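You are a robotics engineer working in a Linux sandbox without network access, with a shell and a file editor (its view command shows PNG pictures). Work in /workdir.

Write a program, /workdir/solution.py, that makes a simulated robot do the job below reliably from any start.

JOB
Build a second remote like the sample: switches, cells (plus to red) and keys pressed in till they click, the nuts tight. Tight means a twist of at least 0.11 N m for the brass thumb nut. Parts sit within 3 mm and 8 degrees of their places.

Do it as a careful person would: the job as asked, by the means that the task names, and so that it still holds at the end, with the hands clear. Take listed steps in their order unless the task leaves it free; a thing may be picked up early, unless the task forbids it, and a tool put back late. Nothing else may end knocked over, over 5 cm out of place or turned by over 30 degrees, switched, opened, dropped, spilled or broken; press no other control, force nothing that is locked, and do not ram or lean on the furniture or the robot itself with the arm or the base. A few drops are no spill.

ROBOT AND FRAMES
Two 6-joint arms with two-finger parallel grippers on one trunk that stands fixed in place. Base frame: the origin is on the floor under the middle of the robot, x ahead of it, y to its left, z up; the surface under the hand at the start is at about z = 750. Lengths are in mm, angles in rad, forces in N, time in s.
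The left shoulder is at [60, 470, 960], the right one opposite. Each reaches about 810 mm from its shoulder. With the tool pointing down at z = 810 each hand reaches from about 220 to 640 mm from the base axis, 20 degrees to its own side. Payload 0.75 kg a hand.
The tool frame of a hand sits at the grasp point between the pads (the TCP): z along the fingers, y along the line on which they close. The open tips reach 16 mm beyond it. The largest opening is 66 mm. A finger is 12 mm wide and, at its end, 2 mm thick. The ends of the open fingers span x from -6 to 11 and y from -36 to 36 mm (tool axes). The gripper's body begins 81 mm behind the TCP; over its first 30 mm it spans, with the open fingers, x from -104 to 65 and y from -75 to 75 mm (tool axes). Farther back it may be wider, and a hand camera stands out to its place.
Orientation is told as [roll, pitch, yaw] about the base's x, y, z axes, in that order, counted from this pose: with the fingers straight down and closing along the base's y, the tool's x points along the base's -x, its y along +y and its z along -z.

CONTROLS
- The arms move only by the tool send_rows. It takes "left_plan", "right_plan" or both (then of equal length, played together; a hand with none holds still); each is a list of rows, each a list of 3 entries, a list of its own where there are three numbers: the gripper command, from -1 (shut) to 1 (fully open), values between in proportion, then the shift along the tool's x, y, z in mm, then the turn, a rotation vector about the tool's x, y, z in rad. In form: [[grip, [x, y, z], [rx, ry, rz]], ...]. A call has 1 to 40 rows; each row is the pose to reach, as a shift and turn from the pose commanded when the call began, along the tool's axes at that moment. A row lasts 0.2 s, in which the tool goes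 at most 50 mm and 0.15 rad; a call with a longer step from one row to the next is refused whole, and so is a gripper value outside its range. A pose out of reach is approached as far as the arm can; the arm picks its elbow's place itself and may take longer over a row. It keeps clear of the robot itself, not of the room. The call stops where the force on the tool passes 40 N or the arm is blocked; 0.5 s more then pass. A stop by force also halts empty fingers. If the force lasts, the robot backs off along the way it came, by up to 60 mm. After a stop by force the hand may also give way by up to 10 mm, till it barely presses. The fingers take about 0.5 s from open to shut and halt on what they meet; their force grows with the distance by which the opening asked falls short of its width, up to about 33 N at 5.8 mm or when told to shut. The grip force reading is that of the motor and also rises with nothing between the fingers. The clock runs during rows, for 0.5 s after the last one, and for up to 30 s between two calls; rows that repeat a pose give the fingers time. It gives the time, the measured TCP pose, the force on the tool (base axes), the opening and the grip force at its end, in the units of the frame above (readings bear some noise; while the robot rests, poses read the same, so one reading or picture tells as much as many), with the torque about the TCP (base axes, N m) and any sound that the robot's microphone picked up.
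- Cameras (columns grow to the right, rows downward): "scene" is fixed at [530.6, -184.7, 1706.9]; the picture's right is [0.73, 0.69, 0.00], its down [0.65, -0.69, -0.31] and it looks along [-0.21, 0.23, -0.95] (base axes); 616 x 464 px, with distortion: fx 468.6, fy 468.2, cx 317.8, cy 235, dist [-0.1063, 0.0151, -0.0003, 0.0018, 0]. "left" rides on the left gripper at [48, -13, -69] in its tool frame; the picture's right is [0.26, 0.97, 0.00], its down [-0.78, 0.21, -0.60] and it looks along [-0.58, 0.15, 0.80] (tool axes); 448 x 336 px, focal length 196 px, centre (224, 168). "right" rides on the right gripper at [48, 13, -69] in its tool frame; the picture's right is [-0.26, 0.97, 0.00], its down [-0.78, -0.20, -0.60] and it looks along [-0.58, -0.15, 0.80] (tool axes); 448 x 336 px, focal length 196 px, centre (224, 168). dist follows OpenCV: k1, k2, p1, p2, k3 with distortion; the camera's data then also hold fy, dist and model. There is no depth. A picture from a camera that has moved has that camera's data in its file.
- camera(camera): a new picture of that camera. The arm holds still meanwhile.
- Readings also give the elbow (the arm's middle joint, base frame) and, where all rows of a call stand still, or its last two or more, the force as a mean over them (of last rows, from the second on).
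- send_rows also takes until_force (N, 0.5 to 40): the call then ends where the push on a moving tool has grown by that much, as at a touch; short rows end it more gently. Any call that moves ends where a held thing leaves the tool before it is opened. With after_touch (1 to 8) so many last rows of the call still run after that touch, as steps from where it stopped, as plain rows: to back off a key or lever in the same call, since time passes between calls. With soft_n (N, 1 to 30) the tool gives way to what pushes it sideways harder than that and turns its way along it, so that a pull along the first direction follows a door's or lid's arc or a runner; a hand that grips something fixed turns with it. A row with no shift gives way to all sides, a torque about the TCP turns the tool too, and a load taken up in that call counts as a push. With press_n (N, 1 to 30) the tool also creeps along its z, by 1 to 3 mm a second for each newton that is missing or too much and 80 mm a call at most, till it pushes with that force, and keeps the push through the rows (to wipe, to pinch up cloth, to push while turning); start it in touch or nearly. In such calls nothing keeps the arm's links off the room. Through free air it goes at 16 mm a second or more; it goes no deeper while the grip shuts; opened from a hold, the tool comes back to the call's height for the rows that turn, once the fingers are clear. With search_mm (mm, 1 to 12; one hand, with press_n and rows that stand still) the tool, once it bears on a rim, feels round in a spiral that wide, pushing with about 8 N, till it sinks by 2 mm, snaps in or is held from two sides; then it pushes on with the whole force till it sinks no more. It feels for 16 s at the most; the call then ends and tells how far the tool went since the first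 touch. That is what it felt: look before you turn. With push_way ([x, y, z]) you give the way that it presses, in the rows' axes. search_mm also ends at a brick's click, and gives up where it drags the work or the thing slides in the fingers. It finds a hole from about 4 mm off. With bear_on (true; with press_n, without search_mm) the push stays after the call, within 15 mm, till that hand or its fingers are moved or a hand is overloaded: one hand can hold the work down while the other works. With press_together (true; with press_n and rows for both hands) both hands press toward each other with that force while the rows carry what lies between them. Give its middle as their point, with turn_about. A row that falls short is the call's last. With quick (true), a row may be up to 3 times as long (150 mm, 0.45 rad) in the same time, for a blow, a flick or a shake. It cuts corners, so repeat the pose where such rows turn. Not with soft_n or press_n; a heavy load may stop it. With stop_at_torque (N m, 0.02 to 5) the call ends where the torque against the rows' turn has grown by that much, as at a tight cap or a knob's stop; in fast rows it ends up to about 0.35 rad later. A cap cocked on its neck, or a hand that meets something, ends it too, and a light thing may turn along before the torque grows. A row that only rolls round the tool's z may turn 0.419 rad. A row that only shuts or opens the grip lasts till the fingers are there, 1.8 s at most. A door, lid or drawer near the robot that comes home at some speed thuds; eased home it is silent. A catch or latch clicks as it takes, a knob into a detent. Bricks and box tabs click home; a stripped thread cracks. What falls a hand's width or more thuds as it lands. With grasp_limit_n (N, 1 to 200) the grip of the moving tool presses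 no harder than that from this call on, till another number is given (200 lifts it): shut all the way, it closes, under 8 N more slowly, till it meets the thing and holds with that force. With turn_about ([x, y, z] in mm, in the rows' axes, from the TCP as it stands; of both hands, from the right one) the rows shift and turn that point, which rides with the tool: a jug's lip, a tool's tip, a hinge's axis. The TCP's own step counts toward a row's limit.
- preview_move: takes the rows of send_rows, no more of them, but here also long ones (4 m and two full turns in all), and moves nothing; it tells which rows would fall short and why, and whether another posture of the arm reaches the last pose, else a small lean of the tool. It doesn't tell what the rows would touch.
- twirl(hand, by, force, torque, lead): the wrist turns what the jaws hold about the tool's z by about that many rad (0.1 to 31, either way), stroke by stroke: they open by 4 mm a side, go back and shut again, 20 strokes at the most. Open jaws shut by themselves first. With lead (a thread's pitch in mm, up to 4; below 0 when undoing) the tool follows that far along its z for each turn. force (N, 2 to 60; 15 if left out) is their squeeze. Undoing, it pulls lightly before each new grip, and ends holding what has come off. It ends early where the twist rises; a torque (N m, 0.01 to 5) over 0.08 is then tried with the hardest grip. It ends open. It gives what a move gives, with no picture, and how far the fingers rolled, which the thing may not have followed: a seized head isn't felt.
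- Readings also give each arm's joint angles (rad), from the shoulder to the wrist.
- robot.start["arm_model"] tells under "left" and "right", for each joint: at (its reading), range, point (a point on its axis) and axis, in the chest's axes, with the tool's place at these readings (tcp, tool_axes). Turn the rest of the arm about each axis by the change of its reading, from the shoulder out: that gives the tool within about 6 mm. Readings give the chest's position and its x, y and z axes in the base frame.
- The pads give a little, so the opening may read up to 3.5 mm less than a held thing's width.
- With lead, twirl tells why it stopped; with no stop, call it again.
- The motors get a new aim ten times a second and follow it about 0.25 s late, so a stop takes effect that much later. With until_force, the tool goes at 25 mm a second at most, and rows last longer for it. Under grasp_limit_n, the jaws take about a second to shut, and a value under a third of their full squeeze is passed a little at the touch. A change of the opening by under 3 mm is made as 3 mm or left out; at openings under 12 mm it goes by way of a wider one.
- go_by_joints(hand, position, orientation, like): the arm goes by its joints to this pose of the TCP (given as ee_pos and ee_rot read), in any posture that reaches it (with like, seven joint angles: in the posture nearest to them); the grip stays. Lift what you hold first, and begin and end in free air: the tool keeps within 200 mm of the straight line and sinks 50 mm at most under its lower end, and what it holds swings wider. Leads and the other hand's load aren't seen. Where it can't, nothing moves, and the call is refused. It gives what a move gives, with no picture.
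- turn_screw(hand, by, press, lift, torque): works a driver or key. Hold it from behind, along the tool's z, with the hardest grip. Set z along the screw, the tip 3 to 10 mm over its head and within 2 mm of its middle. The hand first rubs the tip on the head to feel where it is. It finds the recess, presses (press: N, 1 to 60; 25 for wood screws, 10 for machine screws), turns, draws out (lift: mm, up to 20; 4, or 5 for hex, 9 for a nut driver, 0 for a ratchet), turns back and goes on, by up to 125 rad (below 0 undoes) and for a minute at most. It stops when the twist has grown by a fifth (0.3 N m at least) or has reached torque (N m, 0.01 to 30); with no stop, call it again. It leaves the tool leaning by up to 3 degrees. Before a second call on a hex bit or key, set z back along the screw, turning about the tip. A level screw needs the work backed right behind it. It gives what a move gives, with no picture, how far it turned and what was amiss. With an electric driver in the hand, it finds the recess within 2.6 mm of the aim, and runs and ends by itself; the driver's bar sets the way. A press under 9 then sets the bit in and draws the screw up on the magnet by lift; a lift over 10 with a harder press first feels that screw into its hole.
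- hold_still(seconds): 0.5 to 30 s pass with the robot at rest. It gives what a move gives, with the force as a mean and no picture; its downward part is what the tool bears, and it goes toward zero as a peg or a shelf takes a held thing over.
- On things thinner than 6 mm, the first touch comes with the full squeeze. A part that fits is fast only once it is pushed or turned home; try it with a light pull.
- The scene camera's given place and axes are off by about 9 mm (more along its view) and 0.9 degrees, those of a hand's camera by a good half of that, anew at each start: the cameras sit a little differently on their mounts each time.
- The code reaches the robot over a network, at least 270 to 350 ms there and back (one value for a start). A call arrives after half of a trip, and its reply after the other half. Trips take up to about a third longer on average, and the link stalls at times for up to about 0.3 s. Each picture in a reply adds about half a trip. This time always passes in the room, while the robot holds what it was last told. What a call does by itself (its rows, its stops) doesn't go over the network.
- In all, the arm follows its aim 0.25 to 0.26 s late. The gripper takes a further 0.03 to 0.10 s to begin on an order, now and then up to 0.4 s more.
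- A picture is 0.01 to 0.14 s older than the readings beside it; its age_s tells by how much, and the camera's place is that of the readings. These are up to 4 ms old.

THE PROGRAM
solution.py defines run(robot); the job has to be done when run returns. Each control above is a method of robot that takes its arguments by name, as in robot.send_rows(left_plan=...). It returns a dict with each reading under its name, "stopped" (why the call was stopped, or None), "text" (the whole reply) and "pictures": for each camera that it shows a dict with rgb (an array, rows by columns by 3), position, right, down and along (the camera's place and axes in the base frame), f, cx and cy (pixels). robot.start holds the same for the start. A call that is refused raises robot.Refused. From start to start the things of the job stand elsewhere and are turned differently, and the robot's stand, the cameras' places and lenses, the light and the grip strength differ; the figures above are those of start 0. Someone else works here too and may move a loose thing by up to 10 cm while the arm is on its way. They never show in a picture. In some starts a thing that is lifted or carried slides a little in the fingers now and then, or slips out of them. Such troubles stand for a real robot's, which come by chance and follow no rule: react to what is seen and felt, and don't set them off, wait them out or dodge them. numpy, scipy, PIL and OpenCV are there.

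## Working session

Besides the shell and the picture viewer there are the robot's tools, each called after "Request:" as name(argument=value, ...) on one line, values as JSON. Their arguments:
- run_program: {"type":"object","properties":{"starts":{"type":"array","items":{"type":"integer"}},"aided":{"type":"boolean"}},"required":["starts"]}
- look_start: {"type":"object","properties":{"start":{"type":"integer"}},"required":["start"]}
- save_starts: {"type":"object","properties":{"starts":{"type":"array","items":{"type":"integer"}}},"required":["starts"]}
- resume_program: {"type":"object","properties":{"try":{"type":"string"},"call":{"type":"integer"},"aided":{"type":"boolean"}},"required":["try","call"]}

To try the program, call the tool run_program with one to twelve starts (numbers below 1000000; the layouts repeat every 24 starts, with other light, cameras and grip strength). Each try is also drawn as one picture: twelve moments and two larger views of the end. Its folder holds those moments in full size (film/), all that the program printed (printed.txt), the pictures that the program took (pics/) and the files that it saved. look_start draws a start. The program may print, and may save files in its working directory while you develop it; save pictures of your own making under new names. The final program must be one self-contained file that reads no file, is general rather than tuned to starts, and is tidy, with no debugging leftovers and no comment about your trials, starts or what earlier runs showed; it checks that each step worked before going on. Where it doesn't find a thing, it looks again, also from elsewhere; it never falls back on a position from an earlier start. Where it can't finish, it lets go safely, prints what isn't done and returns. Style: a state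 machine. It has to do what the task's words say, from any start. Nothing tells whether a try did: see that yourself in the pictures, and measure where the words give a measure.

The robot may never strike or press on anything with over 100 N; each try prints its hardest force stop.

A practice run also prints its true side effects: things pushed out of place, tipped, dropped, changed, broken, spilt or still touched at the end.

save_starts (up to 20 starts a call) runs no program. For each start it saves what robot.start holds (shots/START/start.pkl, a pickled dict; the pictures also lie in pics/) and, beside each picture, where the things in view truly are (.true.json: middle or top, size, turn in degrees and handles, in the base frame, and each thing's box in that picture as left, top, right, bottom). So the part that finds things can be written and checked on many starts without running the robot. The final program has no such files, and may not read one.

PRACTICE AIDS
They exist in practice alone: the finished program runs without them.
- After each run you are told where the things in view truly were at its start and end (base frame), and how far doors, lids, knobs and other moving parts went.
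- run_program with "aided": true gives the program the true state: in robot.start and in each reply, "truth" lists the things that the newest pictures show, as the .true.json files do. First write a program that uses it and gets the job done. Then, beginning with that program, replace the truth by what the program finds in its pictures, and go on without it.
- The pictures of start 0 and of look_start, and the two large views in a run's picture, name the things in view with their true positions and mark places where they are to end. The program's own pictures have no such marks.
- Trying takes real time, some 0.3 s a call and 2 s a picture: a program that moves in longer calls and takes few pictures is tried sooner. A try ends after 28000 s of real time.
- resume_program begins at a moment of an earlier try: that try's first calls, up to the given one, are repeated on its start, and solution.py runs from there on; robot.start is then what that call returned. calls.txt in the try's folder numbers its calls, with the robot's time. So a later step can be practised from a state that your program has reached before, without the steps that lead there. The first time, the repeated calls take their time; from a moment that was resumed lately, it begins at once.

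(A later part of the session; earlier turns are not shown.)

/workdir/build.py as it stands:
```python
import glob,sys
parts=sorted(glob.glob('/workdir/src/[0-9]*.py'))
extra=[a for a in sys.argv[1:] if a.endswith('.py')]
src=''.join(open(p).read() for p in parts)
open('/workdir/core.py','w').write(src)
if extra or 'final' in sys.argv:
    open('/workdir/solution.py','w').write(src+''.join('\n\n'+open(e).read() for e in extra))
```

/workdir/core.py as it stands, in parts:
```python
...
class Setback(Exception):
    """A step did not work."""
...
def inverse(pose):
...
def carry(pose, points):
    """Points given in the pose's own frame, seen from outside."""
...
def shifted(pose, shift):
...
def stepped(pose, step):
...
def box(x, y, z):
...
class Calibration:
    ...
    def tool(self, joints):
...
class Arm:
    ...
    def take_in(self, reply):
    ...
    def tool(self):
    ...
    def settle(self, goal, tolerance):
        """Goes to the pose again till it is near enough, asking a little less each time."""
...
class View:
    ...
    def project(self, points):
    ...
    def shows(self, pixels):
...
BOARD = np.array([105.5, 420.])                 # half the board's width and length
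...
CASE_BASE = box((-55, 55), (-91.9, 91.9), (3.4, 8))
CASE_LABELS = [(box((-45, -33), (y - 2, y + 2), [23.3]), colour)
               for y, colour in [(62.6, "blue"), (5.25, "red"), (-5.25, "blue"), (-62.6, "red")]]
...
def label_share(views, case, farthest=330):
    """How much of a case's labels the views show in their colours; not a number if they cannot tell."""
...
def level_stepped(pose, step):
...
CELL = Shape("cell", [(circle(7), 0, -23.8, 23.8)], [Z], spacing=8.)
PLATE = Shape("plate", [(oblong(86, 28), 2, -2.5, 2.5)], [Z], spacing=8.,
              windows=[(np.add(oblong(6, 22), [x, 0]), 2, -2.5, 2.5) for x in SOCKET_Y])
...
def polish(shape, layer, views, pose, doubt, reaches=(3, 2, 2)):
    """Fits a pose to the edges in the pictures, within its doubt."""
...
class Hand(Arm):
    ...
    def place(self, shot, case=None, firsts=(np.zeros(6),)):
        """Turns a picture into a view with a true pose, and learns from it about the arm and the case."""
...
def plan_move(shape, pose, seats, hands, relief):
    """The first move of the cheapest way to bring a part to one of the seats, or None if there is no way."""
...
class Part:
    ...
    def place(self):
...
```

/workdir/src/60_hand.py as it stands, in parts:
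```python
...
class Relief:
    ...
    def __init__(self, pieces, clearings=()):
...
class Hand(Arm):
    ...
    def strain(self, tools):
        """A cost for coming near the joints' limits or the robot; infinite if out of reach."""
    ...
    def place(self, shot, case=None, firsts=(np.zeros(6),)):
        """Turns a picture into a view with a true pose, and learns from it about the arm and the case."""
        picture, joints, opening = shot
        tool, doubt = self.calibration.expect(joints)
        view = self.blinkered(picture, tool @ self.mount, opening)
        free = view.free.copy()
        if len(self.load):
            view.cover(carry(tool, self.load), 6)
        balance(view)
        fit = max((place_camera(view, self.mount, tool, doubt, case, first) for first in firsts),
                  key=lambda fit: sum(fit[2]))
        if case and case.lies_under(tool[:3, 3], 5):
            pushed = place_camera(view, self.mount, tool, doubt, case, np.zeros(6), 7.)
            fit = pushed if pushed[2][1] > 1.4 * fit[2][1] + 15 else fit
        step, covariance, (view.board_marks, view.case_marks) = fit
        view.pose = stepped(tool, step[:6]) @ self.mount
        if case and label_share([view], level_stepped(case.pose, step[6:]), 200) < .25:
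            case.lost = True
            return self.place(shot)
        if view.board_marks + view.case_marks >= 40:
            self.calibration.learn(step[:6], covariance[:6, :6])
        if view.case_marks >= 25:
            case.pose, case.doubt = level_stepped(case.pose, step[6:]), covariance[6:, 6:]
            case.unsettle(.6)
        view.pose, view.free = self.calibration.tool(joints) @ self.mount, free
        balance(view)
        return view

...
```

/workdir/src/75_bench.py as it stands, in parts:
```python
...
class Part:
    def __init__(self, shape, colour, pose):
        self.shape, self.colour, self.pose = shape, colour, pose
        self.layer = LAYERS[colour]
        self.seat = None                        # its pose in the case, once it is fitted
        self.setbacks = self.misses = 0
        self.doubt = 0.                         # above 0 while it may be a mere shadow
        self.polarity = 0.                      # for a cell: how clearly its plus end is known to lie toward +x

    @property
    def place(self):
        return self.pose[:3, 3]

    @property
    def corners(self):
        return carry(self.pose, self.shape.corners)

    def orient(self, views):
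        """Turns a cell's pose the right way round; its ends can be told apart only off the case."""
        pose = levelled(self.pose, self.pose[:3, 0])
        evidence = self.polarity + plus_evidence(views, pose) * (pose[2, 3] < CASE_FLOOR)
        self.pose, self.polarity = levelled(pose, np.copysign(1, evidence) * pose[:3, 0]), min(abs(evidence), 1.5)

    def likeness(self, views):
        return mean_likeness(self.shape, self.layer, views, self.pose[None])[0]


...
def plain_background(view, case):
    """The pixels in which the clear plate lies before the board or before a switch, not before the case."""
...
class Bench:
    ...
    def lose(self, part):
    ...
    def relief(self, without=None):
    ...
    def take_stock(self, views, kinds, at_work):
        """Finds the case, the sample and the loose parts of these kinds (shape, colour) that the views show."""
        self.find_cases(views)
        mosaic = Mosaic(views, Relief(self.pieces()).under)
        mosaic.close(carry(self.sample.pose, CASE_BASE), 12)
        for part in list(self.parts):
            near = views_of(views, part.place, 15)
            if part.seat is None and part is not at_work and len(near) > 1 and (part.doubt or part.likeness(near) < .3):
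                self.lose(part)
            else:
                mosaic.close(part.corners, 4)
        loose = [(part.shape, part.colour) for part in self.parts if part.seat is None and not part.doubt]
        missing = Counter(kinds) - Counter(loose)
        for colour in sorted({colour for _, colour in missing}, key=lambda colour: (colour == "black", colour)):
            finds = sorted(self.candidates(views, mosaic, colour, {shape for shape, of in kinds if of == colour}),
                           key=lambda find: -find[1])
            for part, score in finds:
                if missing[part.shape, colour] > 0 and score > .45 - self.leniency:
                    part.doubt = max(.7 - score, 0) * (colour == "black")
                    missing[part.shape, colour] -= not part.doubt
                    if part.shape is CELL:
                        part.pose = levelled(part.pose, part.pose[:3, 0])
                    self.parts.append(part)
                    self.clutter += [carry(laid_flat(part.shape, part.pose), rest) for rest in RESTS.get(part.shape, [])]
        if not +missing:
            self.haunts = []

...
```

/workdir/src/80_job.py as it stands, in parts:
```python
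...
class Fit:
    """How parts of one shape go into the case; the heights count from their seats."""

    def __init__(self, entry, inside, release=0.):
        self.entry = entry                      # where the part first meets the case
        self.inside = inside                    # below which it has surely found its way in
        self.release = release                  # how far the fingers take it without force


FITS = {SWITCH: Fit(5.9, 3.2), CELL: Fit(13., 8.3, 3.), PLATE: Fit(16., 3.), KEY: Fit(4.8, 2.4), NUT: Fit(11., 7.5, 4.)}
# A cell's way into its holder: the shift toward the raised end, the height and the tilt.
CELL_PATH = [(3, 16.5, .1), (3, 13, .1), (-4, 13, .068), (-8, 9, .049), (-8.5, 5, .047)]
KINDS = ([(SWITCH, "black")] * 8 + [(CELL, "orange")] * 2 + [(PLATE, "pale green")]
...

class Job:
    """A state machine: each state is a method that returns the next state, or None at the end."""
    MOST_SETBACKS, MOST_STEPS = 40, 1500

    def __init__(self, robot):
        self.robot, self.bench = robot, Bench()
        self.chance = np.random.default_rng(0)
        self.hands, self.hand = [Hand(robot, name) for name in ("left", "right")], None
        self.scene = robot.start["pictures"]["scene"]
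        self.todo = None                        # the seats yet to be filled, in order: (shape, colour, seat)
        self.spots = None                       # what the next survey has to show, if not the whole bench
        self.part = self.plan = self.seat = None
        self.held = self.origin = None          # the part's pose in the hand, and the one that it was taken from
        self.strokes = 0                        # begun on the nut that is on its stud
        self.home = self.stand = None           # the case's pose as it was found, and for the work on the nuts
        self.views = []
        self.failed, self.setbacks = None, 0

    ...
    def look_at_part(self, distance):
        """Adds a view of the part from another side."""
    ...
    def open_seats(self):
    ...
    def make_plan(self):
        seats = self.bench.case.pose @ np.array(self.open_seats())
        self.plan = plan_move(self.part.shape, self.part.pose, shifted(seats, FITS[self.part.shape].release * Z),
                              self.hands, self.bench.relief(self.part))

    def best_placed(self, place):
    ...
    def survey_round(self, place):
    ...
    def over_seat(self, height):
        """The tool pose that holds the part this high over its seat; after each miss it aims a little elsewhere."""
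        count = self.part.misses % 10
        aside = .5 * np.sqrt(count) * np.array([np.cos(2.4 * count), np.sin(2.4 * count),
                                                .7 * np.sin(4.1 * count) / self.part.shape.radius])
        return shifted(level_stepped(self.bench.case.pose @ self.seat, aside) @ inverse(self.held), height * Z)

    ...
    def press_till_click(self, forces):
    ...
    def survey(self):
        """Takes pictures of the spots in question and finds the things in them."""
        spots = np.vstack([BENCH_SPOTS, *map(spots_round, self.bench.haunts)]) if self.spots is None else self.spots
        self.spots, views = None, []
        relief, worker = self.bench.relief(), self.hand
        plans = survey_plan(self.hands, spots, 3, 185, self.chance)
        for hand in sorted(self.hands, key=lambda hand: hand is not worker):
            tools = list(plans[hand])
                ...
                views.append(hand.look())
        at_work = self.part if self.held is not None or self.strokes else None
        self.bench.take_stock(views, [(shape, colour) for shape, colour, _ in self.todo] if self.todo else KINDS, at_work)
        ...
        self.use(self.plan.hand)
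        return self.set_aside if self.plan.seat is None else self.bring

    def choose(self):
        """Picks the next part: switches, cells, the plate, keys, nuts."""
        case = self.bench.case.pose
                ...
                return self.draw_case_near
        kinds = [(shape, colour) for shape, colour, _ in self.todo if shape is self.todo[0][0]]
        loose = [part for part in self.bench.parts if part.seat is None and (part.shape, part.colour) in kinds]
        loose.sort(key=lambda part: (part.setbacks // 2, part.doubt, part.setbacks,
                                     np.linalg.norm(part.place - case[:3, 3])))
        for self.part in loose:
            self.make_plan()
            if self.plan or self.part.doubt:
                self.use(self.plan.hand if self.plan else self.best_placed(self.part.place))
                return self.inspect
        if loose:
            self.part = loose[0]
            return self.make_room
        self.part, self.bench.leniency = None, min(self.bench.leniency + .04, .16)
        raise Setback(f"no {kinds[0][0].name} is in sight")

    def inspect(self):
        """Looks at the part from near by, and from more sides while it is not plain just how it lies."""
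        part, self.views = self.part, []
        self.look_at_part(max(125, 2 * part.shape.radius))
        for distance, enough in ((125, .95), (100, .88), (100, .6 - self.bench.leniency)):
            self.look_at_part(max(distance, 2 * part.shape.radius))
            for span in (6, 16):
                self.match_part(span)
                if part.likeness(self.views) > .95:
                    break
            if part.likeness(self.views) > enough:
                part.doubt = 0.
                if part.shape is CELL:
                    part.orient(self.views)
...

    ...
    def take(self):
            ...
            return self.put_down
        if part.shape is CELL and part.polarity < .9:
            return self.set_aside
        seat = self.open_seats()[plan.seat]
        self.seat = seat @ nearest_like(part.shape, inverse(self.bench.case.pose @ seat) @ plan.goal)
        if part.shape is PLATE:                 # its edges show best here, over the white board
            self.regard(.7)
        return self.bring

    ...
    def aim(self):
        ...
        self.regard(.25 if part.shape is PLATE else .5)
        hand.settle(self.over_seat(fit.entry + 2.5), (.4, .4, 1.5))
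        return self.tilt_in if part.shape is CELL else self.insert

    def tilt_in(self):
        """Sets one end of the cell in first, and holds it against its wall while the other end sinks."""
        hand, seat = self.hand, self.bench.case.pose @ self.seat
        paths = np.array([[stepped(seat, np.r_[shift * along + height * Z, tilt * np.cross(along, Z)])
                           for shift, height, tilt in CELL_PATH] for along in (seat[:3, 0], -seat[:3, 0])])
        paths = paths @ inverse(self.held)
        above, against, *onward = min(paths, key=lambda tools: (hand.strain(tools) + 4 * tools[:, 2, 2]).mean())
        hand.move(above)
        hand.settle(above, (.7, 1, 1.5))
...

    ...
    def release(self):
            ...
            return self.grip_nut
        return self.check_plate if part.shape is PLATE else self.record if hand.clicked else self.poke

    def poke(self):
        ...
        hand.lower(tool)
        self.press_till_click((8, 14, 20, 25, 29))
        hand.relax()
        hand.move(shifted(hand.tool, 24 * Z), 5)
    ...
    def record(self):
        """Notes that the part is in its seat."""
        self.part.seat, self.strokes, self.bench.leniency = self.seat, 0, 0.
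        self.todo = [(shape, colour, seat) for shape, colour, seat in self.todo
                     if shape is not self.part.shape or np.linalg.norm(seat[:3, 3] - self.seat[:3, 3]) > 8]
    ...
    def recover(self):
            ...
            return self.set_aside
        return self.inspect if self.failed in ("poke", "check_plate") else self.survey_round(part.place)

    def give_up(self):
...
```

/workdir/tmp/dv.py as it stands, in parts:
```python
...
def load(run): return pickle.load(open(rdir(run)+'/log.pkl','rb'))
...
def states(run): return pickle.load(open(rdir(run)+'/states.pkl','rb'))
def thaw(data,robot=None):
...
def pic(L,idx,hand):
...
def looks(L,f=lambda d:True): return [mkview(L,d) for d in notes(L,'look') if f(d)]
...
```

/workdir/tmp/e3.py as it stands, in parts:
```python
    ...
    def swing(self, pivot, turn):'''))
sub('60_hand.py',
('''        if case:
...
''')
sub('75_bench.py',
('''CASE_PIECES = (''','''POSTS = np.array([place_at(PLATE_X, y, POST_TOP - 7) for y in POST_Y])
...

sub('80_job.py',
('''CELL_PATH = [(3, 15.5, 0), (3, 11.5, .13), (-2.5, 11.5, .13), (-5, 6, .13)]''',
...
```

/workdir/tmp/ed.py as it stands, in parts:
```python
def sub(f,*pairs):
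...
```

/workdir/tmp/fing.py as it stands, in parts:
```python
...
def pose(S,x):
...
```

```bash
cd /workdir; cat src/50_parts.py
```

```text
# ---------------------------------------------------------------------------- the parts' shapes

SIGHTS = unit(box(*[np.arange(-7, 8)] * 3) + 1e-6)


class Shape:
    """A part made of prisms, in its own frame: x runs along it and z is up once it is fitted.

    It keeps points on its edges, each with the edge's direction and the normals of the two faces
    that meet there. Windows are prisms cut out of the first one, marks are (place, normal, layer)
    and rests are the axes that may point up.
    """

    def __init__(self, name, prisms, rests, windows=(), marks=(), spacing=4.):
        self.name, self.marks = name, marks
        self.pieces, edges = [], []
        for index, (profile, axis, low, high) in enumerate([*prisms, *windows]):
            normal, sides = np.eye(3)[axis], np.delete(np.eye(3), axis, 0)
            ring, solid = np.array(profile, float) @ sides, index < len(prisms)
            runs = np.roll(ring, -1, 0) - ring
            faces = unit(np.cross(runs, np.cross(*sides))) * (1 if solid else -1)
            self.pieces += [np.vstack([ring + low * normal, ring + high * normal])] * solid
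            for corner, run, face, last_face in zip(ring, runs, faces, np.roll(faces, 1, 0)):
                lines = [(low, run, -normal), (high, run, normal)] + [(low, (high - low) * normal, last_face)] * solid
                for level, span, other in lines:
                    count = max(1, round(np.linalg.norm(span) / spacing))
                    edges += [np.r_[corner + level * normal + span * (k + .5) / count, unit(np.cross(face, other)),
                                    face, other, index * solid] for k in range(count)]
        edges = np.array(edges, np.float32)
        self.points, self.tangents, self.front, self.back = np.split(edges[:, :12], 4, 1)
        self.piece_of = edges[:, 12]
        self.corners = np.vstack(self.pieces)
        self.radius = np.linalg.norm(self.corners, axis=1).max()
        self.girth = 4 * self.radius / spacing     # about how many points lie on the outline
        self.rests = np.array([Rotation.align_vectors([Z], [up])[0].as_matrix() for up in rests])
        self.bare = np.ones((len(SIGHTS), len(edges)), bool)     # for each line of sight: not backed by another piece
        for index, corners in enumerate(self.pieces if len(prisms) > 1 else []):
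            planes = np.unique(ConvexHull(corners).equations.round(6), axis=0)
            heights, slants = self.points @ planes[:, :3].T + planes[:, 3] - .2, (SIGHTS @ planes[:, :3].T)[:, None] + 1e-9
            enter = np.where(slants < 0, -heights / slants, -np.inf).max(-1)
            leave = np.where(slants > 0, -heights / slants, np.inf).min(-1)
            self.bare &= (enter > leave) | (self.piece_of == index)


def oblong(x, y):
    return [(-x, -y), (x, -y), (x, y), (-x, y)]


def circle(radius):
    return drum(radius, 0, 0, 16)[:16, :2]


SWITCH = Shape("switch", [(oblong(14, 5), 2, -8, 8)], [Z, Y, X, -Z],
               marks=[(np.array([x, 5. * side, 5]), side * Y, "rivet") for x in (-10.5, 10.5) for side in (-1, 1)]
               + [(np.array([0, 0, 9.2]), Z, "button")])
KEY = Shape("key", [([(-25, -3.5), (25, -3.5), (25, 8.4), (21, 8.5), (0, 5), (-21, 8.5), (-25, 8.4)], 1, -8, 8),
                    (oblong(21.3, 5.3), 2, -8.5, -3.5)], [Z, Y, -Z], spacing=5.)
NUT = Shape("nut", [(circle(9.6), 2, -2.3, 7), (circle(6), 2, -7, -2.3)], [Z, Y, -Z], spacing=5.,
            marks=[(7 * up, up, "bore") for up in (Z, -Z)])
CELL = Shape("cell", [(circle(7), 0, -23.8, 23.8)], [Z], spacing=8.)
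PLATE = Shape("plate", [(oblong(86, 28), 2, -2.5, 2.5)], [Z], spacing=8.,
              windows=[(np.add(oblong(6, 22), [x, 0]), 2, -2.5, 2.5) for x in SOCKET_Y])
MARK_SLANTS = {"rivet": .15, "button": -.25, "bore": .4}     # the cosine of the widest angle at which they show
STICK_TOP = 8.5                                 # the plate lies on two sticks
KEY_COLOURS = ("blue", "red", "green", "black")
LAYERS = {"blue": "blue", "red": "red", "green": "green", "black": "dark", "orange": "orange", "brass": "yellow",
          "pale green": "pale green"}          # in which layer a thing of each colour stands out


def terrain(points):
    """The height of the board or the table under these points."""
    return np.where((np.abs(points[..., :2]) < BOARD - 1).all(-1), 0., TABLE)


def dropped(shape, poses, ground=terrain):
    """The poses, lowered or raised till the shape touches the ground."""
    points = carry(poses, np.vstack([shape.corners, shape.points]))
    return shifted(poses, (ground(points) - points[..., 2]).max(-1)[..., None] * Z)


# ---------------------------------------------------------------------------- matching shapes to pictures

def facing(shape, view, poses):
    """Which edge points are on the outline (+-1, by the face in view), and how clearly on a crease."""
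    eye = ((view.position - poses[:, :3, 3])[:, None] @ poses[:, :3, :3])[:, 0].astype(np.float32)
    front = eye @ shape.front.T - (shape.points * shape.front).sum(1)
    back = eye @ shape.back.T - (shape.points * shape.back).sum(1)
    crease = np.clip(4 * np.minimum(front, back) / np.linalg.norm(eye, axis=1, keepdims=True) - .5, 0, 1)
    bare = shape.bare[np.rint(7 * eye / np.abs(eye).max(1, keepdims=True) + 7).astype(int) @ [225, 15, 1]]
    return ((front > 0).astype(np.float32) - (back > 0)) * bare, crease * bare


def marks_seen(shape, view, poses):
    """For each mark: its places at these poses, whether the camera can see it there, its layer."""
    for place, normal, layer in shape.marks:
        points = carry(poses, [place])[:, 0]
        towards = (unit(view.position - points) * (poses[:, :3, :3] @ normal)).sum(1)
        yield points, towards > MARK_SLANTS[layer], layer


def likeness(shape, layer, view, poses, blur=.8):
    """How well a picture shows the shape at each pose: about 0 for not at all, about 1 for well."""
    local = (inverse(view.pose) @ poses).astype(np.float32)
    x, y, depth = np.moveaxis(local[:, :3, :3] @ shape.points.T + local[:, :3, 3:], 1, 0)
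    run_x, run_y, run_depth = np.moveaxis(local[:, :3, :3] @ shape.tangents.T, 1, 0)
    x, y = x / np.maximum(depth, 1), y / np.maximum(depth, 1)
    run_x, run_y = run_x - x * run_depth, run_y - y * run_depth
    length = np.hypot(run_x, run_y) + 1e-6
    pixels = np.stack([x, y], -1) * np.float32(view.focal) + np.float32(view.centre)
    gradient = view.sample(view.gradient(layer, blur), pixels, cv2.BORDER_CONSTANT)
    across = (gradient[..., 0] * run_y - gradient[..., 1] * run_x) / length
    along = np.abs(gradient[..., 0] * run_x + gradient[..., 1] * run_y) / length
    outline, crease = facing(shape, view, poses)
    step = across * outline
    weight = np.minimum(length, 1) * np.abs(outline)
    total = weight.sum(1)
    if layer == "dark":
        step = np.maximum(step, np.abs(across) * np.where(outline == 0, 1, .3))
        weight += .6 * np.minimum(length, 1) * crease
    step = np.maximum(step - .7 * along, 0)
    score = 1.3 * (weight * step / (step + .2)).sum(1) / (.7 * total + .3 * shape.girth)
    for points, seen, mark in marks_seen(shape, view, poses):
        pixels = view.project(points)
        strength = np.clip(view.sample(view.layer(mark), pixels), 0, 1) * view.shows(pixels)
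        score += seen * (strength - .15) * (.2 if mark == "rivet" else .3)
    return score


def edge_marks(shape, layer, view, pose, reach):
    """Rows of slopes, offset and weight for what a picture shows of the shape near a pose."""
    outline, crease = (flags[0] for flags in facing(shape, view, pose[None]))
    points, tangents = carry(pose, shape.points), shape.tangents @ pose[:3, :3].T
    pixels = view.project(points)
    runs = view.project(points + tangents) - pixels
    crease = (crease > .5) & (layer == "dark")
    use = ((outline != 0) | crease) & view.shows(pixels)
    if layer == "dark":
        use &= view.sample(view.rim(5), pixels) == 0
    normals = (unit(runs)[:, ::-1] * [-1, 1] * np.where(outline == 0, 1, outline)[:, None])[use]
    points, pixels, crease = points[use], pixels[use], crease[use, None]
    at = view.profiles(layer, pixels, normals, reach)
    step = at(-2) - at(2)
    if layer == "dark":
        step = np.maximum(step * ~crease, np.abs(step) * np.where(crease, .7, .3))
    offsets, heights = view.peaks(step, pixels, normals, reach)
    rows = [np.c_[view.slopes(points, normals, pose[:3, 3]), offsets, heights / (heights + .3)][heights > .04]]
    for point, seen, mark in marks_seen(shape, view, pose[None]):
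        if seen[0]:
            points, normals = np.repeat(point, 2, 0), np.eye(2)
            pixels = view.project(points)
            offsets, heights = view.peaks(view.profiles(mark, pixels, normals, reach)(0), pixels, normals, reach)
            weights = np.minimum(heights, 1) * (4 if mark == "rivet" else 1)
            rows.append(np.c_[view.slopes(points, normals, pose[:3, 3]), offsets, weights][heights > .15])
    return np.vstack(rows)


def polish(shape, layer, views, pose, doubt, reaches=(3, 2, 2)):
    """Fits a pose to the edges in the pictures, within its doubt."""
    first = pose
    for reach in reaches:
        rows = np.vstack([edge_marks(shape, layer, view, pose, reach) for view in views])
        step, _ = robust_solve(rows[:, :6], rows[:, 6], .5 * rows[:, 7], doubt, step_between(pose, first),
                               np.geomspace(reach, max(.6, reach / 4), 4))
        pose = stepped(pose, step)
    return pose


def level_doubt(shift, turn):
    return spread([shift, shift, .1], [.002, .002, turn])


def laid_flat(shape, pose):
    """The nearest pose in which the shape lies flat on the board, the table or the plate's sticks."""
    up = pose[2, :3]
    if shape in (NUT, CELL):
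        axis = Z if shape is NUT else X
        rest = np.sign(up @ axis) * axis if abs(up @ axis) > .7 else unit(up - (up @ axis) * axis)
    else:
        rest = np.round(up / np.abs(up).max() * .5001)
    for _ in range(3):
        pose = frame(pose[:3, 3], spin(np.cross(pose[:3, :3] @ rest, Z)) @ pose[:3, :3])
    foot = carry(pose, shape.corners)[:, 2].min()
    level = STICK_TOP if shape is PLATE and foot > STICK_TOP / 2 else terrain(pose[:3, 3])
    return shifted(pose, (level - foot) * Z)


def at_rim(shape, place, margin):
    """Whether the shape could lean on the board's rim from near this place."""
    return abs((np.abs(place[:2]) - BOARD).max()) < shape.radius + margin and shape is not PLATE


def settle_pose(shape, layer, views, pose, anywhere=False):
    """Polishes a pose as lying flat and, where it could lean, freely. Gives the better one and its likeness."""
    fits = []
    if anywhere or at_rim(shape, pose[:3, 3], 0):
        pose = polish(shape, layer, views, pose, spread(2, .12))
        sunk = abs(dropped(shape, pose)[2, 3] - pose[2, 3]) > 2.5 and not anywhere
        fits.append((pose, mean_likeness(shape, layer, views, pose[None])[0] - .06 - .1 * sunk))
    pose = polish(shape, layer, views, laid_flat(shape, pose), level_doubt(2, .1))
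    return max(fits + [(pose, mean_likeness(shape, layer, views, pose[None])[0])], key=lambda fit: fit[1])


def mean_likeness(shape, layer, views, poses, blur=.8):
    return np.mean([likeness(shape, layer, view, poses, blur) for view in views], 0)


def match(shape, layer, views, place, span=9., ground=terrain):
    """The best pose of a shape that lies within a span of a place, and its likeness."""
    chance, anywhere = np.random.default_rng(0), ground is not terrain
    turns = spin(np.arange(0, 2 * np.pi, min(.3, 5 / shape.radius))[:, None] * Z)
    spots = np.r_[place[:2], 0] + box(*[np.arange(-span, span + 1, max(3, span / 4))] * 2, [0])
    groups = [dropped(shape, frame(spots[:, None], turns @ rest).reshape(-1, 4, 4), ground) for rest in shape.rests]
    if shape is PLATE:
        groups.append(shifted(groups[0], STICK_TOP * Z))
    if anywhere or at_rim(shape, place, span):
        count = 4000
        spots = np.r_[place[:2], 0] + chance.uniform(-span, span, (count, 3))
        groups.append(dropped(shape, frame(spots, Rotation.random(count, chance).as_matrix()), ground))
    seeds = []
    for poses in groups:
        scores = mean_likeness(shape, layer, views[:4], poses, 1.6)
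        for _ in range(3 if poses is not groups[-1] else 12):
            seeds.append(poses[np.argmax(scores)])
            alike = (poses[:, :3, :3] * seeds[-1][:3, :3]).sum((1, 2)) > 2.6
            scores[alike & (np.linalg.norm(poses[:, :3, 3] - seeds[-1][:3, 3], axis=1) < 5)] = -1
    poses = np.array(seeds)
    for size, blur in ((1.6, 1.6), (1.1, 1.6), (.8, .8), (.5, .8)):
        steps = chance.normal(0, size, (len(poses), 50, 6)) * (np.arange(50) > 0)[:, None]
        tries = frame(poses[:, None, :3, 3] + steps[..., :3],
                      spin(steps[..., 3:] * 1.4 / shape.radius) @ poses[:, None, :3, :3])
        scores = mean_likeness(shape, layer, views, tries.reshape(-1, 4, 4), blur).reshape(len(poses), -1)
        poses = tries[np.arange(len(poses)), scores.argmax(1)]
    fits = [settle_pose(shape, layer, views, pose, anywhere) for pose in poses[np.argsort(-scores.max(1))[:4]]]
    best = max(fits, key=lambda fit: fit[1])[0]
    rolls = [best @ frame(axes=spin(X * np.pi / 2 * k)) for k in (1, 2, 3)] if shape in (SWITCH, KEY, NUT) else []
    fits += [settle_pose(shape, layer, views, pose, anywhere) for pose in rolls]
    return max(fits, key=lambda fit: fit[1])


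def views_of(views, place, radius, most=6):
    """The nearest pictures that show all round a place, from spots that differ."""
    ring = place + drum(radius, 0, 0, 8)[:8]
    chosen = []
    for view in sorted(views, key=lambda view: np.linalg.norm(view.position - place)):
        way = view.position - place
        if (np.linalg.norm(way) < 330 and way[2] > .5 * np.linalg.norm(way) and len(chosen) < most
                and view.shows(view.project(ring)).mean() > .7
                and all(np.linalg.norm(view.position - other.position) > 15 for other in chosen)):
            chosen.append(view)
    return chosen


def fit_held(shape, layer, view, tool, held, doubt):
    """How a part lies in the fingers, given to about doubt mm, allowing for its having slid between them."""
    to_board = np.kron(np.eye(2), tool[:3, :3])
    kept = polish(shape, layer, [view], tool @ held,
                  doubt ** 2 * to_board @ spread([1, .45, .7], [.014, .017, .017]) @ to_board.T)
    steps = np.insert(box(np.arange(-9, 9.1, 1.5), np.arange(-4, 8.1, 2), np.arange(-.45, .46, .09)), [1, 2, 3], 0, 1)
    poses = tool @ frame(held[:3, 3] + steps[:, :3], spin(steps[:, 3:]) @ held[:3, :3])
    scores = likeness(shape, layer, view, poses, 1.6) - np.abs(steps) @ [.01, 0, .015, 0, .2, 0]
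    slid = polish(shape, layer, [view], poses[scores.argmax()],
                  to_board @ spread([1.5, .3, 1.5], [.01, .06, .02]) @ to_board.T, (4, 3, 2))
    gain = np.diff(likeness(shape, layer, view, np.array([kept, slid])))[0]
    return inverse(tool) @ (slid if gain > .15 else kept)


def plus_evidence(views, pose):
    """How clearly a cell's plus end lies toward its +x: the grey nub there is smaller than the minus end's disc."""
    evidence = 0.
    for view, end in itertools.product(views, (1, -1)):
        stub, face, around = (np.float32(view.project(carry(pose, drum(radius, low * end, high * end)[:, ::-1])))
                              for radius, low, high in ((9, 10, 28), (7, 24, 24), (7.5, 21.5, 25)))
        if end * unit(view.position - carry(pose, [24 * end * X])[0]) @ pose[:3, 0] > .35 and view.shows(face).all():
            orange = view.layer("orange") > .45
            rows, columns = np.nonzero(orange & hull_mask(stub, orange.shape))
            if len(rows) > 50:
                grey = hull_mask(np.c_[columns, rows] + .5, orange.shape) & hull_mask(around, orange.shape) & ~orange
                share = grey.sum() / cv2.contourArea(cv2.convexHull(face))
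                evidence += end * np.clip((.31 - share) / .1, -1, 1)
    return evidence


def levelled(pose, along):
    """A cell's pose with its x axis toward this way and its y axis level."""
    along = pose[:3, 0] * np.sign(pose[:3, 0] @ along)
    across = unit(np.cross(Z, along))
    return frame(pose[:3, 3], np.c_[along, across, np.cross(along, across)])
```

```bash
cd /workdir; python3 build.py; python3 tmp/sh.py 024_start99 1.4 3 322 345; python3 tmp/calls.py 024_start99 325 339
```

```text
    (325, 'aim')
326 4 tip [10.2  43.5  45.49] open 55.5 grip 32 asked 0.0 F [ 1.6 -0.6 -1.2] tw -0.00  
328 4 tip [ 9.43 42.18 46.78] open 55.5 grip 32 asked 0.0 F [ 0.  -1.4 -1.3] tw -0.00  
329 4 tip [ 8.13 42.4  45.63] open 55.5 grip 32 asked 0.0 F [-1.8  0.7 -2.1] tw 0.02  
330 4 tip [ 8.45 42.29 45.66] open 55.5 grip 32 asked 0.0 F [-1.  -0.3 -1.1] tw -0.01  
    (330, 'insert')
331 6 tip [ 7.78 41.52 37.32] open 55.5 grip 31 asked 0.0 F [0.45 0.34 1.37] tw 0.01  
332 8 tip [ 6.79 41.36 27.46] open 55.5 grip 32 asked 0.0 F [0.96 0.08 3.71] tw 0.01  
    (332, 'release')
333 1 tip [ 6.78 41.26 27.36] open 55.5 grip 32 asked 0.0 F [-0.3 -0.1  1.5] tw 0.02  
334 2 tip [ 6.98 41.78 27.35] open 60.3 grip 0 asked 60.5 F [ 1.63 -0.68 -0.45] tw 0.02  
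335 8 tip [ 7.49 41.21 52.91] open 60.3 grip 0 asked 60.5 F [-0.4  0.2 -0.1] tw -0.02  
    (335, 'check_plate')
336 5 tip [ 2.47  1.41 65.27] open 65.9 grip 0 asked 66.0 F [-3.2  1.2 -0.4] tw -0.03  
338 20 tip [  7.11 -27.76  82.91] open 65.9 grip 0 asked 66.0 F [ 1.3 -0.5 -0.2] tw -0.01  
    check_plate: the case is not where it was
    (339, 'recover')
    (339, 'survey')
```

View /workdir/tmp/a.png

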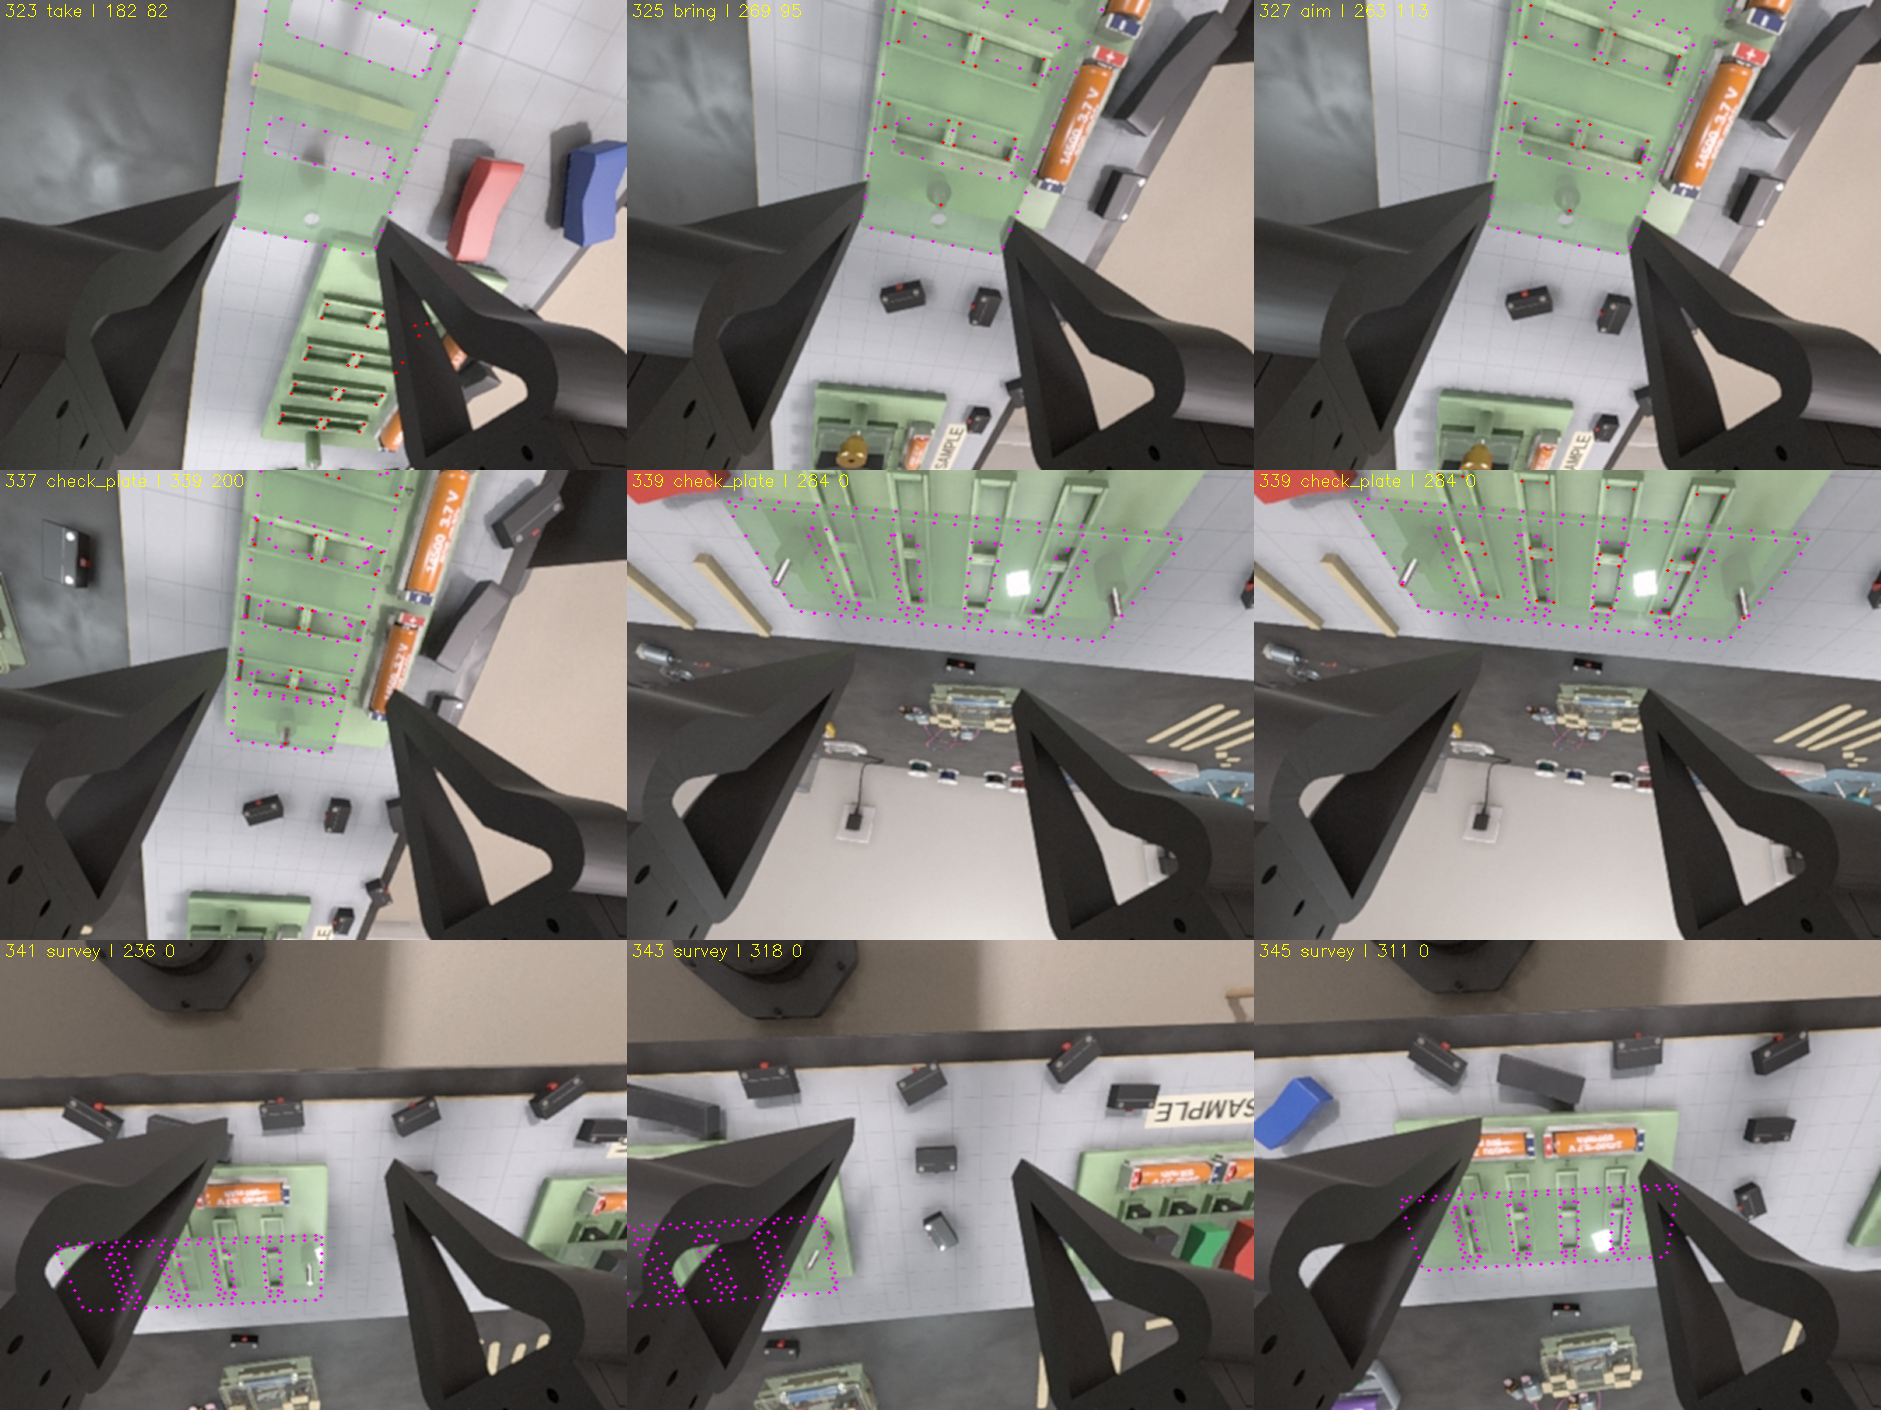

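```bash
cd /workdir/tmp; cat > h42.py <<'E'
from dv import *
L=load('024_start99')
for v in looks(L,lambda d:d['n']==339):
    d=v.d
    if d['case'] is None: continue
    print(label_share([v],d['case'],200))
    for label,colour in CASE_LABELS:
        points = carry(d['case'], label.mean(0) + box((-4, 4), (-1, 0, 1), [0]))
        way, pixels = v.position - points[0], v.project(points)
        print(colour,way,pixels[[0,-1]].ravel(),v.shows(pixels))
E
python3 h42.py
```

```text
nan
blue [-33.27 -49.37 114.71] [391.28 -50.25 381.37 -22.61] [False False False False False False]
red [-32.03   7.97 114.71] [242.04 -58.91 245.02 -31.48] [False False False False False False]
blue [-31.8   18.47 114.71] [215.9  -60.43 221.05 -33.04] [False False False False False False]
red [-30.56  75.8  114.71] [ 79.15 -68.37  95.19 -41.23] [False False False False False False]
```

```bash
cd /workdir/tmp; cat > h42.py <<'E'
from dv import *
run='024_start99'
L=load(run);S=states(run)
j=thaw([s for s in S if s[0]==335][-1][2]);h=j.hand;case=j.bench.case
n=0;last=None
pc=core.place_camera
def spy(view,mount,tool,doubt,case,first,push=0.):
    r=pc(view,mount,tool,doubt,case,first,push);print('push',push,r[0],r[2]);return r
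core.place_camera=spy
for i,e in enumerate(L[1:],1):
    if e[0]=='note': continue
    n+=1
    if 335<n<=339:
        if e[0]=='camera':
            print(n,np.sqrt(np.diag(case.doubt)));h.place((pic(L,i,h.name),h.joints,h.grip),case);print(case.lost)
        else: h.take_in(e[2]);h.grip=66
E
python3 h42.py
```

```text
337 [1.64 1.65 0.02]
push 0.0 [ 0.19  0.15  0.11  0.    0.   -0.   -1.02  0.02 -0.  ] (np.int64(339), np.int64(200))
push 7.0 [ 0.18  0.16  0.12  0.    0.   -0.   -1.04  0.02 -0.  ] (np.int64(340), np.int64(185))
False
339 [0.66 0.71 0.01]
push 0.0 [ 0.51  0.14  0.38  0.   -0.    0.   -0.01  0.16  0.  ] (np.int64(284), np.int64(57))
push 7.0 [ 0.5   0.2   0.39  0.   -0.    0.   17.18 -0.16  0.  ] (np.int64(286), np.int64(96))
push 0.0 [ 0.53  0.15  0.42  0.   -0.    0.    0.    0.    0.  ] (np.int64(284), np.int64(0))
True
```

```bash
cd /workdir/tmp; cat ed.py; grep -n "CELL_PATH =" -B1 -A1 src_023/80_job.py; sed -n '/def tilt_in/,/return self.release/p' src_023/80_job.py; rm -rf src_024; cp -r ../src src_024
cat > e1.py <<'E'
from ed import *
J='80_job.py'
sub(J,
('''    def __init__(self, entry, inside, release=0.):''','''    def __init__(self, entry, inside, release=0., tilt=0.):'''),
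('''        self.release = release                  # how far the fingers take it without force

''','''        self.release = release                  # how far the fingers take it without force
        self.tilt = tilt                        # by how much its +x end is raised on the way in

'''),
('CELL: Fit(13., 8.3, 3.), PLATE','CELL: Fit(16., 8.3, 4., .12), PLATE'),
('''# A cell's way into its holder: the shift toward the raised end, the height and the tilt.
CELL_PATH = [(3, 16.5, .1), (3, 13, .1), (-4, 13, .068), (-8, 9, .049), (-8.5, 5, .047)]''',
'''# A cell's way into its holder: the shift toward its plus end, the height, and by how much that end is raised.
CELL_PATH = [(3, 17, .15), (3, 12, .15), (-4, 12, .118), (-8, 7.5, .1), (-8.5, 5, .075)]'''),
('''class Job:
''','''def tilted(pose, tilt):
    """The pose with its +x end raised."""
    return stepped(pose, np.r_[0, 0, 0, tilt * np.cross(pose[:3, 0], Z)])


class Job:
'''),
('''        self.strokes = 0                        # begun''','''        self.released = False                   # whether the part has been let go in its seat, and awaits its check
        self.strokes = 0                        # begun'''),
('''        seats = self.bench.case.pose @ np.array(self.open_seats())
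        self.plan = plan_move(self.part.shape, self.part.pose, shifted(seats, FITS[self.part.shape].release * Z),
                              self.hands, self.bench.relief(self.part))
''','''        part, fit = self.part, FITS[self.part.shape]
        seats = np.array([tilted(self.bench.case.pose @ seat, fit.tilt) for seat in self.open_seats()])
        self.plan = plan_move(part.shape, part.pose, shifted(seats, fit.release * Z), self.hands, self.bench.relief(part))

    def is_due(self, part):
        return part.shape is self.todo[0][0]
'''),
('''        return shifted(level_stepped(self.bench.case.pose @ self.seat, aside) @ inverse(self.held), height * Z)''',
'''        seat = tilted(level_stepped(self.bench.case.pose @ self.seat, aside), FITS[self.part.shape].tilt)
        return shifted(seat @ inverse(self.held), height * Z)'''),
('''        at_work = self.part if self.held is not None or self.strokes else None''',
'''        at_work = self.part if self.held is not None or self.released or self.strokes else None'''),
('''        return self.set_aside if self.plan.seat is None else self.bring

''','''        return self.confirm if self.released else self.set_aside if self.plan.seat is None else self.bring

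'''),
('''        """Picks the next part: switches, cells, the plate, keys, nuts."""''',
'''        """Picks the next part: switches, cells, the plate, keys, nuts; but first what might fall off the table."""'''),
('''        kinds = [(shape, colour) for shape, colour, _ in self.todo if shape is self.todo[0][0]]
        loose = [part for part in self.bench.parts if part.seat is None and (part.shape, part.colour) in kinds]
        loose.sort(key=lambda part: (part.setbacks // 2, part.doubt, part.setbacks,
                                     np.linalg.norm(part.place - case[:3, 3])))
''','''        kinds = [(shape, colour) for shape, colour, _ in self.todo]
        loose = [part for part in self.bench.parts if part.seat is None and (part.shape, part.colour) in kinds
                 and (self.is_due(part) or part.at_brink)]
        loose.sort(key=lambda part: (part.setbacks // 2, part.doubt, not part.at_brink, part.setbacks,
                                     np.linalg.norm(part.place - case[:3, 3])))
'''),
('''        if loose:
            self.part = loose[0]
            return self.make_room
        self.part, self.bench.leniency = None, min(self.bench.leniency + .04, .16)
''','''        self.part = next(filter(self.is_due, loose), None)
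        if self.part:
            return self.make_room
        self.bench.leniency = min(self.bench.leniency + .04, .16)
'''),
('''                self.make_plan()
                return self.take if self.plan else self.choose
        self.bench.lose(part)''','''                self.make_plan()
                return self.take if self.plan and (self.is_due(part) or part.at_brink) else self.choose
        self.bench.lose(part)'''),
('''        if part.shape is CELL and part.polarity < .9:''','''        if not self.is_due(part) or part.shape is CELL and part.polarity < .9:'''),
('''        hand.settle(self.over_seat(fit.entry + 2.5), (.4, .4, 1.5))
        return self.tilt_in if part.shape is CELL else self.insert
''','''        if part.shape is CELL:
            return self.tilt_in
        hand.settle(self.over_seat(fit.entry + 2.5), (.4, .4, 1.5))
        return self.insert
'''),
('''        """Sets one end of the cell in first, and holds it against its wall while the other end sinks."""''',
'''        """Sets the cell's minus end in first, and holds it against its wall while the plus end sinks."""'''),
('''        paths = np.array([[stepped(seat, np.r_[shift * along + height * Z, tilt * np.cross(along, Z)])
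                           for shift, height, tilt in CELL_PATH] for along in (seat[:3, 0], -seat[:3, 0])])
        paths = paths @ inverse(self.held)
        above, against, *onward = min(paths, key=lambda tools: (hand.strain(tools) + 4 * tools[:, 2, 2]).mean())
''','''        above, against, *onward = (shifted(tilted(seat, tilt), shift * seat[:3, 0] + height * Z) @ inverse(self.held)
                                   for shift, height, tilt in CELL_PATH)
'''),
('''        return self.check_plate if part.shape is PLATE else self.record if hand.clicked else self.poke
''','''        self.released = True
        return self.confirm

    def confirm(self):
        return self.check_plate if self.part.shape is PLATE else self.record if self.hand.clicked else self.poke
'''),
('''        self.press_till_click((8, 14, 20, 25, 29))
''','''        self.press_till_click((8, 14, 20))
        if hand.tool[2, 3] < tool[2, 3] + 4:
            self.press_till_click((25, 29))
'''),
('''        part, self.views = self.part, []
        part.pose = self.bench.case.pose @ self.seat
        for _ in range(2):
            self.look_at_part(140)
        case = self.bench.case.pose
        part.pose = case @ self.seat
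        if part.likeness(self.views) < .25:
            raise Setback("the plate does not lie on its posts")
        for view in self.views:
            view.free &= plain_background(view, case)
        seat = inverse(case) @ polish(''','''        part, case, self.views = self.part, self.bench.case, []
        part.pose, case.solids = case.pose @ self.seat, [CASE_BASE, carry(self.seat, PLATE.corners)]
        for _ in range(2):
            self.look_at_part(140)
        part.pose = case.pose @ self.seat
        if part.likeness(self.views) < .25:
            case.solids = [CASE_BASE]
            raise Setback("the plate does not lie on its posts")
        for view in self.views:
            view.free &= plain_background(view, case.pose)
        seat = inverse(case.pose) @ polish('''),
('''        self.seat = seat
        self.bench.case.solids = [CASE_BASE, carry(seat, PLATE.corners)]
''','''        self.seat, case.solids = seat, [CASE_BASE, carry(seat, PLATE.corners)]
'''),
('''        self.part.seat, self.strokes, self.bench.leniency = self.seat, 0, 0.
''','''        self.part.seat, self.released, self.strokes, self.bench.leniency = self.seat, False, 0, 0.
'''),
('''        return self.inspect if self.failed in ("poke", "check_plate") else self.survey_round(part.place)
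''','''        if self.released:
            self.released = False
            return self.record if hand.clicked else self.inspect
        return self.survey_round(part.place)
'''),
)
sub('75_bench.py',
('''    def orient(self, views):''','''    @property
    def at_brink(self):
        """Whether it lies off the board toward the table's edge, and is still worth a try."""
        return self.place[0] < -BOARD[0] and not self.doubt and self.setbacks < 2

    def orient(self, views):'''))
sub('60_hand.py',
('''            fit = pushed if pushed[2][1] > 1.4 * fit[2][1] + 15 else fit
''','''            denied = label_share([view], level_stepped(case.pose, pushed[0][6:]), 200) < .25
            fit = pushed if pushed[2][1] > 1.4 * fit[2][1] + 15 and not denied else fit
'''))
E
python3 e1.py; cd ..; python3 build.py; python3 -c "import core"; cat tmp/dry.py
```

```text
def sub(f,*pairs):
    f='/workdir/src/'+f;s=open(f).read()
    for a,b in pairs:
        assert s.count(a)==1,(f,a,s.count(a));s=s.replace(a,b)
    open(f,'w').write(s)
def between(f,a,b,new):
    f='/workdir/src/'+f;s=open(f).read();assert s.count(a)==1,(a,s.count(a));i=s.index(a);j=s.index(b,i) if b else len(s)
    open(f,'w').write(s[:i]+new+s[j:])
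15-# A cell's way into its holder: the shift toward the raised end, the height and the tilt.
16:CELL_PATH = [(3, 15.5, 0), (3, 11.5, .13), (-2.5, 11.5, .13), (-5, 6, .13)]
17-KINDS = ([(SWITCH, "black")] * 8 + [(CELL, "orange")] * 2 + [(PLATE, "pale green")]
    def tilt_in(self):
        """Sets one end of the cell in first, and holds it against its wall while the other end sinks."""
        hand, seat = self.hand, self.bench.case.pose @ self.seat
        paths = np.array([[stepped(seat, np.r_[shift * along + height * Z, tilt * np.cross(along, Z)])
                           for shift, height, tilt in CELL_PATH] for along in (seat[:3, 0], -seat[:3, 0])])
        paths = paths @ inverse(self.held)
        hand.heard = ""
        hand.lower(*min(paths, key=lambda tools: (hand.strain(tools) + 4 * tools[:, 2, 2]).mean()), pace=1.3)
        self.bench.case.unsettle(3)
        if self.height() > FITS[CELL].inside:
            raise Setback("the cell does not go in")
        return self.release
from dv import *
import json
def setup(s):
    T=json.load(open(sorted(glob.glob(f'/workdir/shots/{s}/pics/*scene*.true.json'))[0]))['things'];start=pickle.load(open(f'/workdir/shots/{s}/start.pkl','rb'))
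    class R: pass
    r=R();r.start=start;O=np.array([t['centre'] for t in T if 'plate' in t['name']][0])+[-60,220,-11]
    hands=[Hand(r,n) for n in('left','right')]
    for h in hands: h.calibration=Calibration(h.side,np.r_[O,0],[1]*4)
    b=Bench();b.case=Case(place_at(10,0,0));b.sample=Case(place_at(10,330,0))
    for t in T:
        sh=next((v for k,v in(('plate',PLATE),('switch',SWITCH),('cell',CELL),('nut',NUT),('rocker',KEY)) if k in t['name']),None)
        if sh is None: continue
        col={'clear':'pale green','key':'black'}.get(t['name'].split()[0],t['name'].split()[0])
        a=np.radians(t['yaw']);tilt=np.radians(t['tilt'])
        ax=spin(a*Z) if sh in(CELL,) else spin(np.pi/2*Z) if sh is PLATE else spin((a+np.pi/2)*Z)@spin(tilt*X)
        p=Part(sh,col,frame(np.array(t['centre'])-O,ax))
        if sh is not PLATE: p.pose=dropped(sh,p.pose)
        b.parts.append(p);b.clutter+=[carry(p.pose,x) for x in RESTS.get(sh,[])]
    return hands,b
if __name__=='__main__':
  only=[SHAPES[a] for a in sys.argv[1].split(',')]
  for s in map(int,sys.argv[2:]) if sys.argv[2:] else range(24):
    hands,b=setup(s);o=[]
    for sh,seats in((SWITCH,SWITCH_SEATS),(CELL,CELL_SEATS),(PLATE,[PLATE_SEAT]),(KEY,KEY_SEATS),(NUT,NUT_SEATS)):
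        seats=list(seats);parts=sorted([p for p in b.parts if p.shape is sh],key=lambda p:np.linalg.norm(p.place))
        for p in parts:
            mine=[seats[KEY_COLOURS.index(p.colour)]] if sh is KEY else seats;w=sh.name[0].upper()+':';k=0
            for _ in range(5 if sh in only else 0):
                pl=plan_move(sh,p.pose,shifted(b.case.pose@np.array(mine),FITS[sh].release*Z),hands,b.relief(p))
                if not pl: w+='NONE';break
                w+=pl.hand.name[0]+(f'{carry(pl.grip,[TIP])[0,0]:.0f}/{np.arccos(-pl.grip[2,2]):.2f}' if sh is PLATE else '');k=pl.seat
                if k is not None: break
                p.pose=laid_flat(sh,pl.goal)
            p.seat=mine[k or 0] if sh is KEY else seats.pop(k or 0)
            if sh in only:o.append(w)
    print(s,' '.join(o),flush=True)
```

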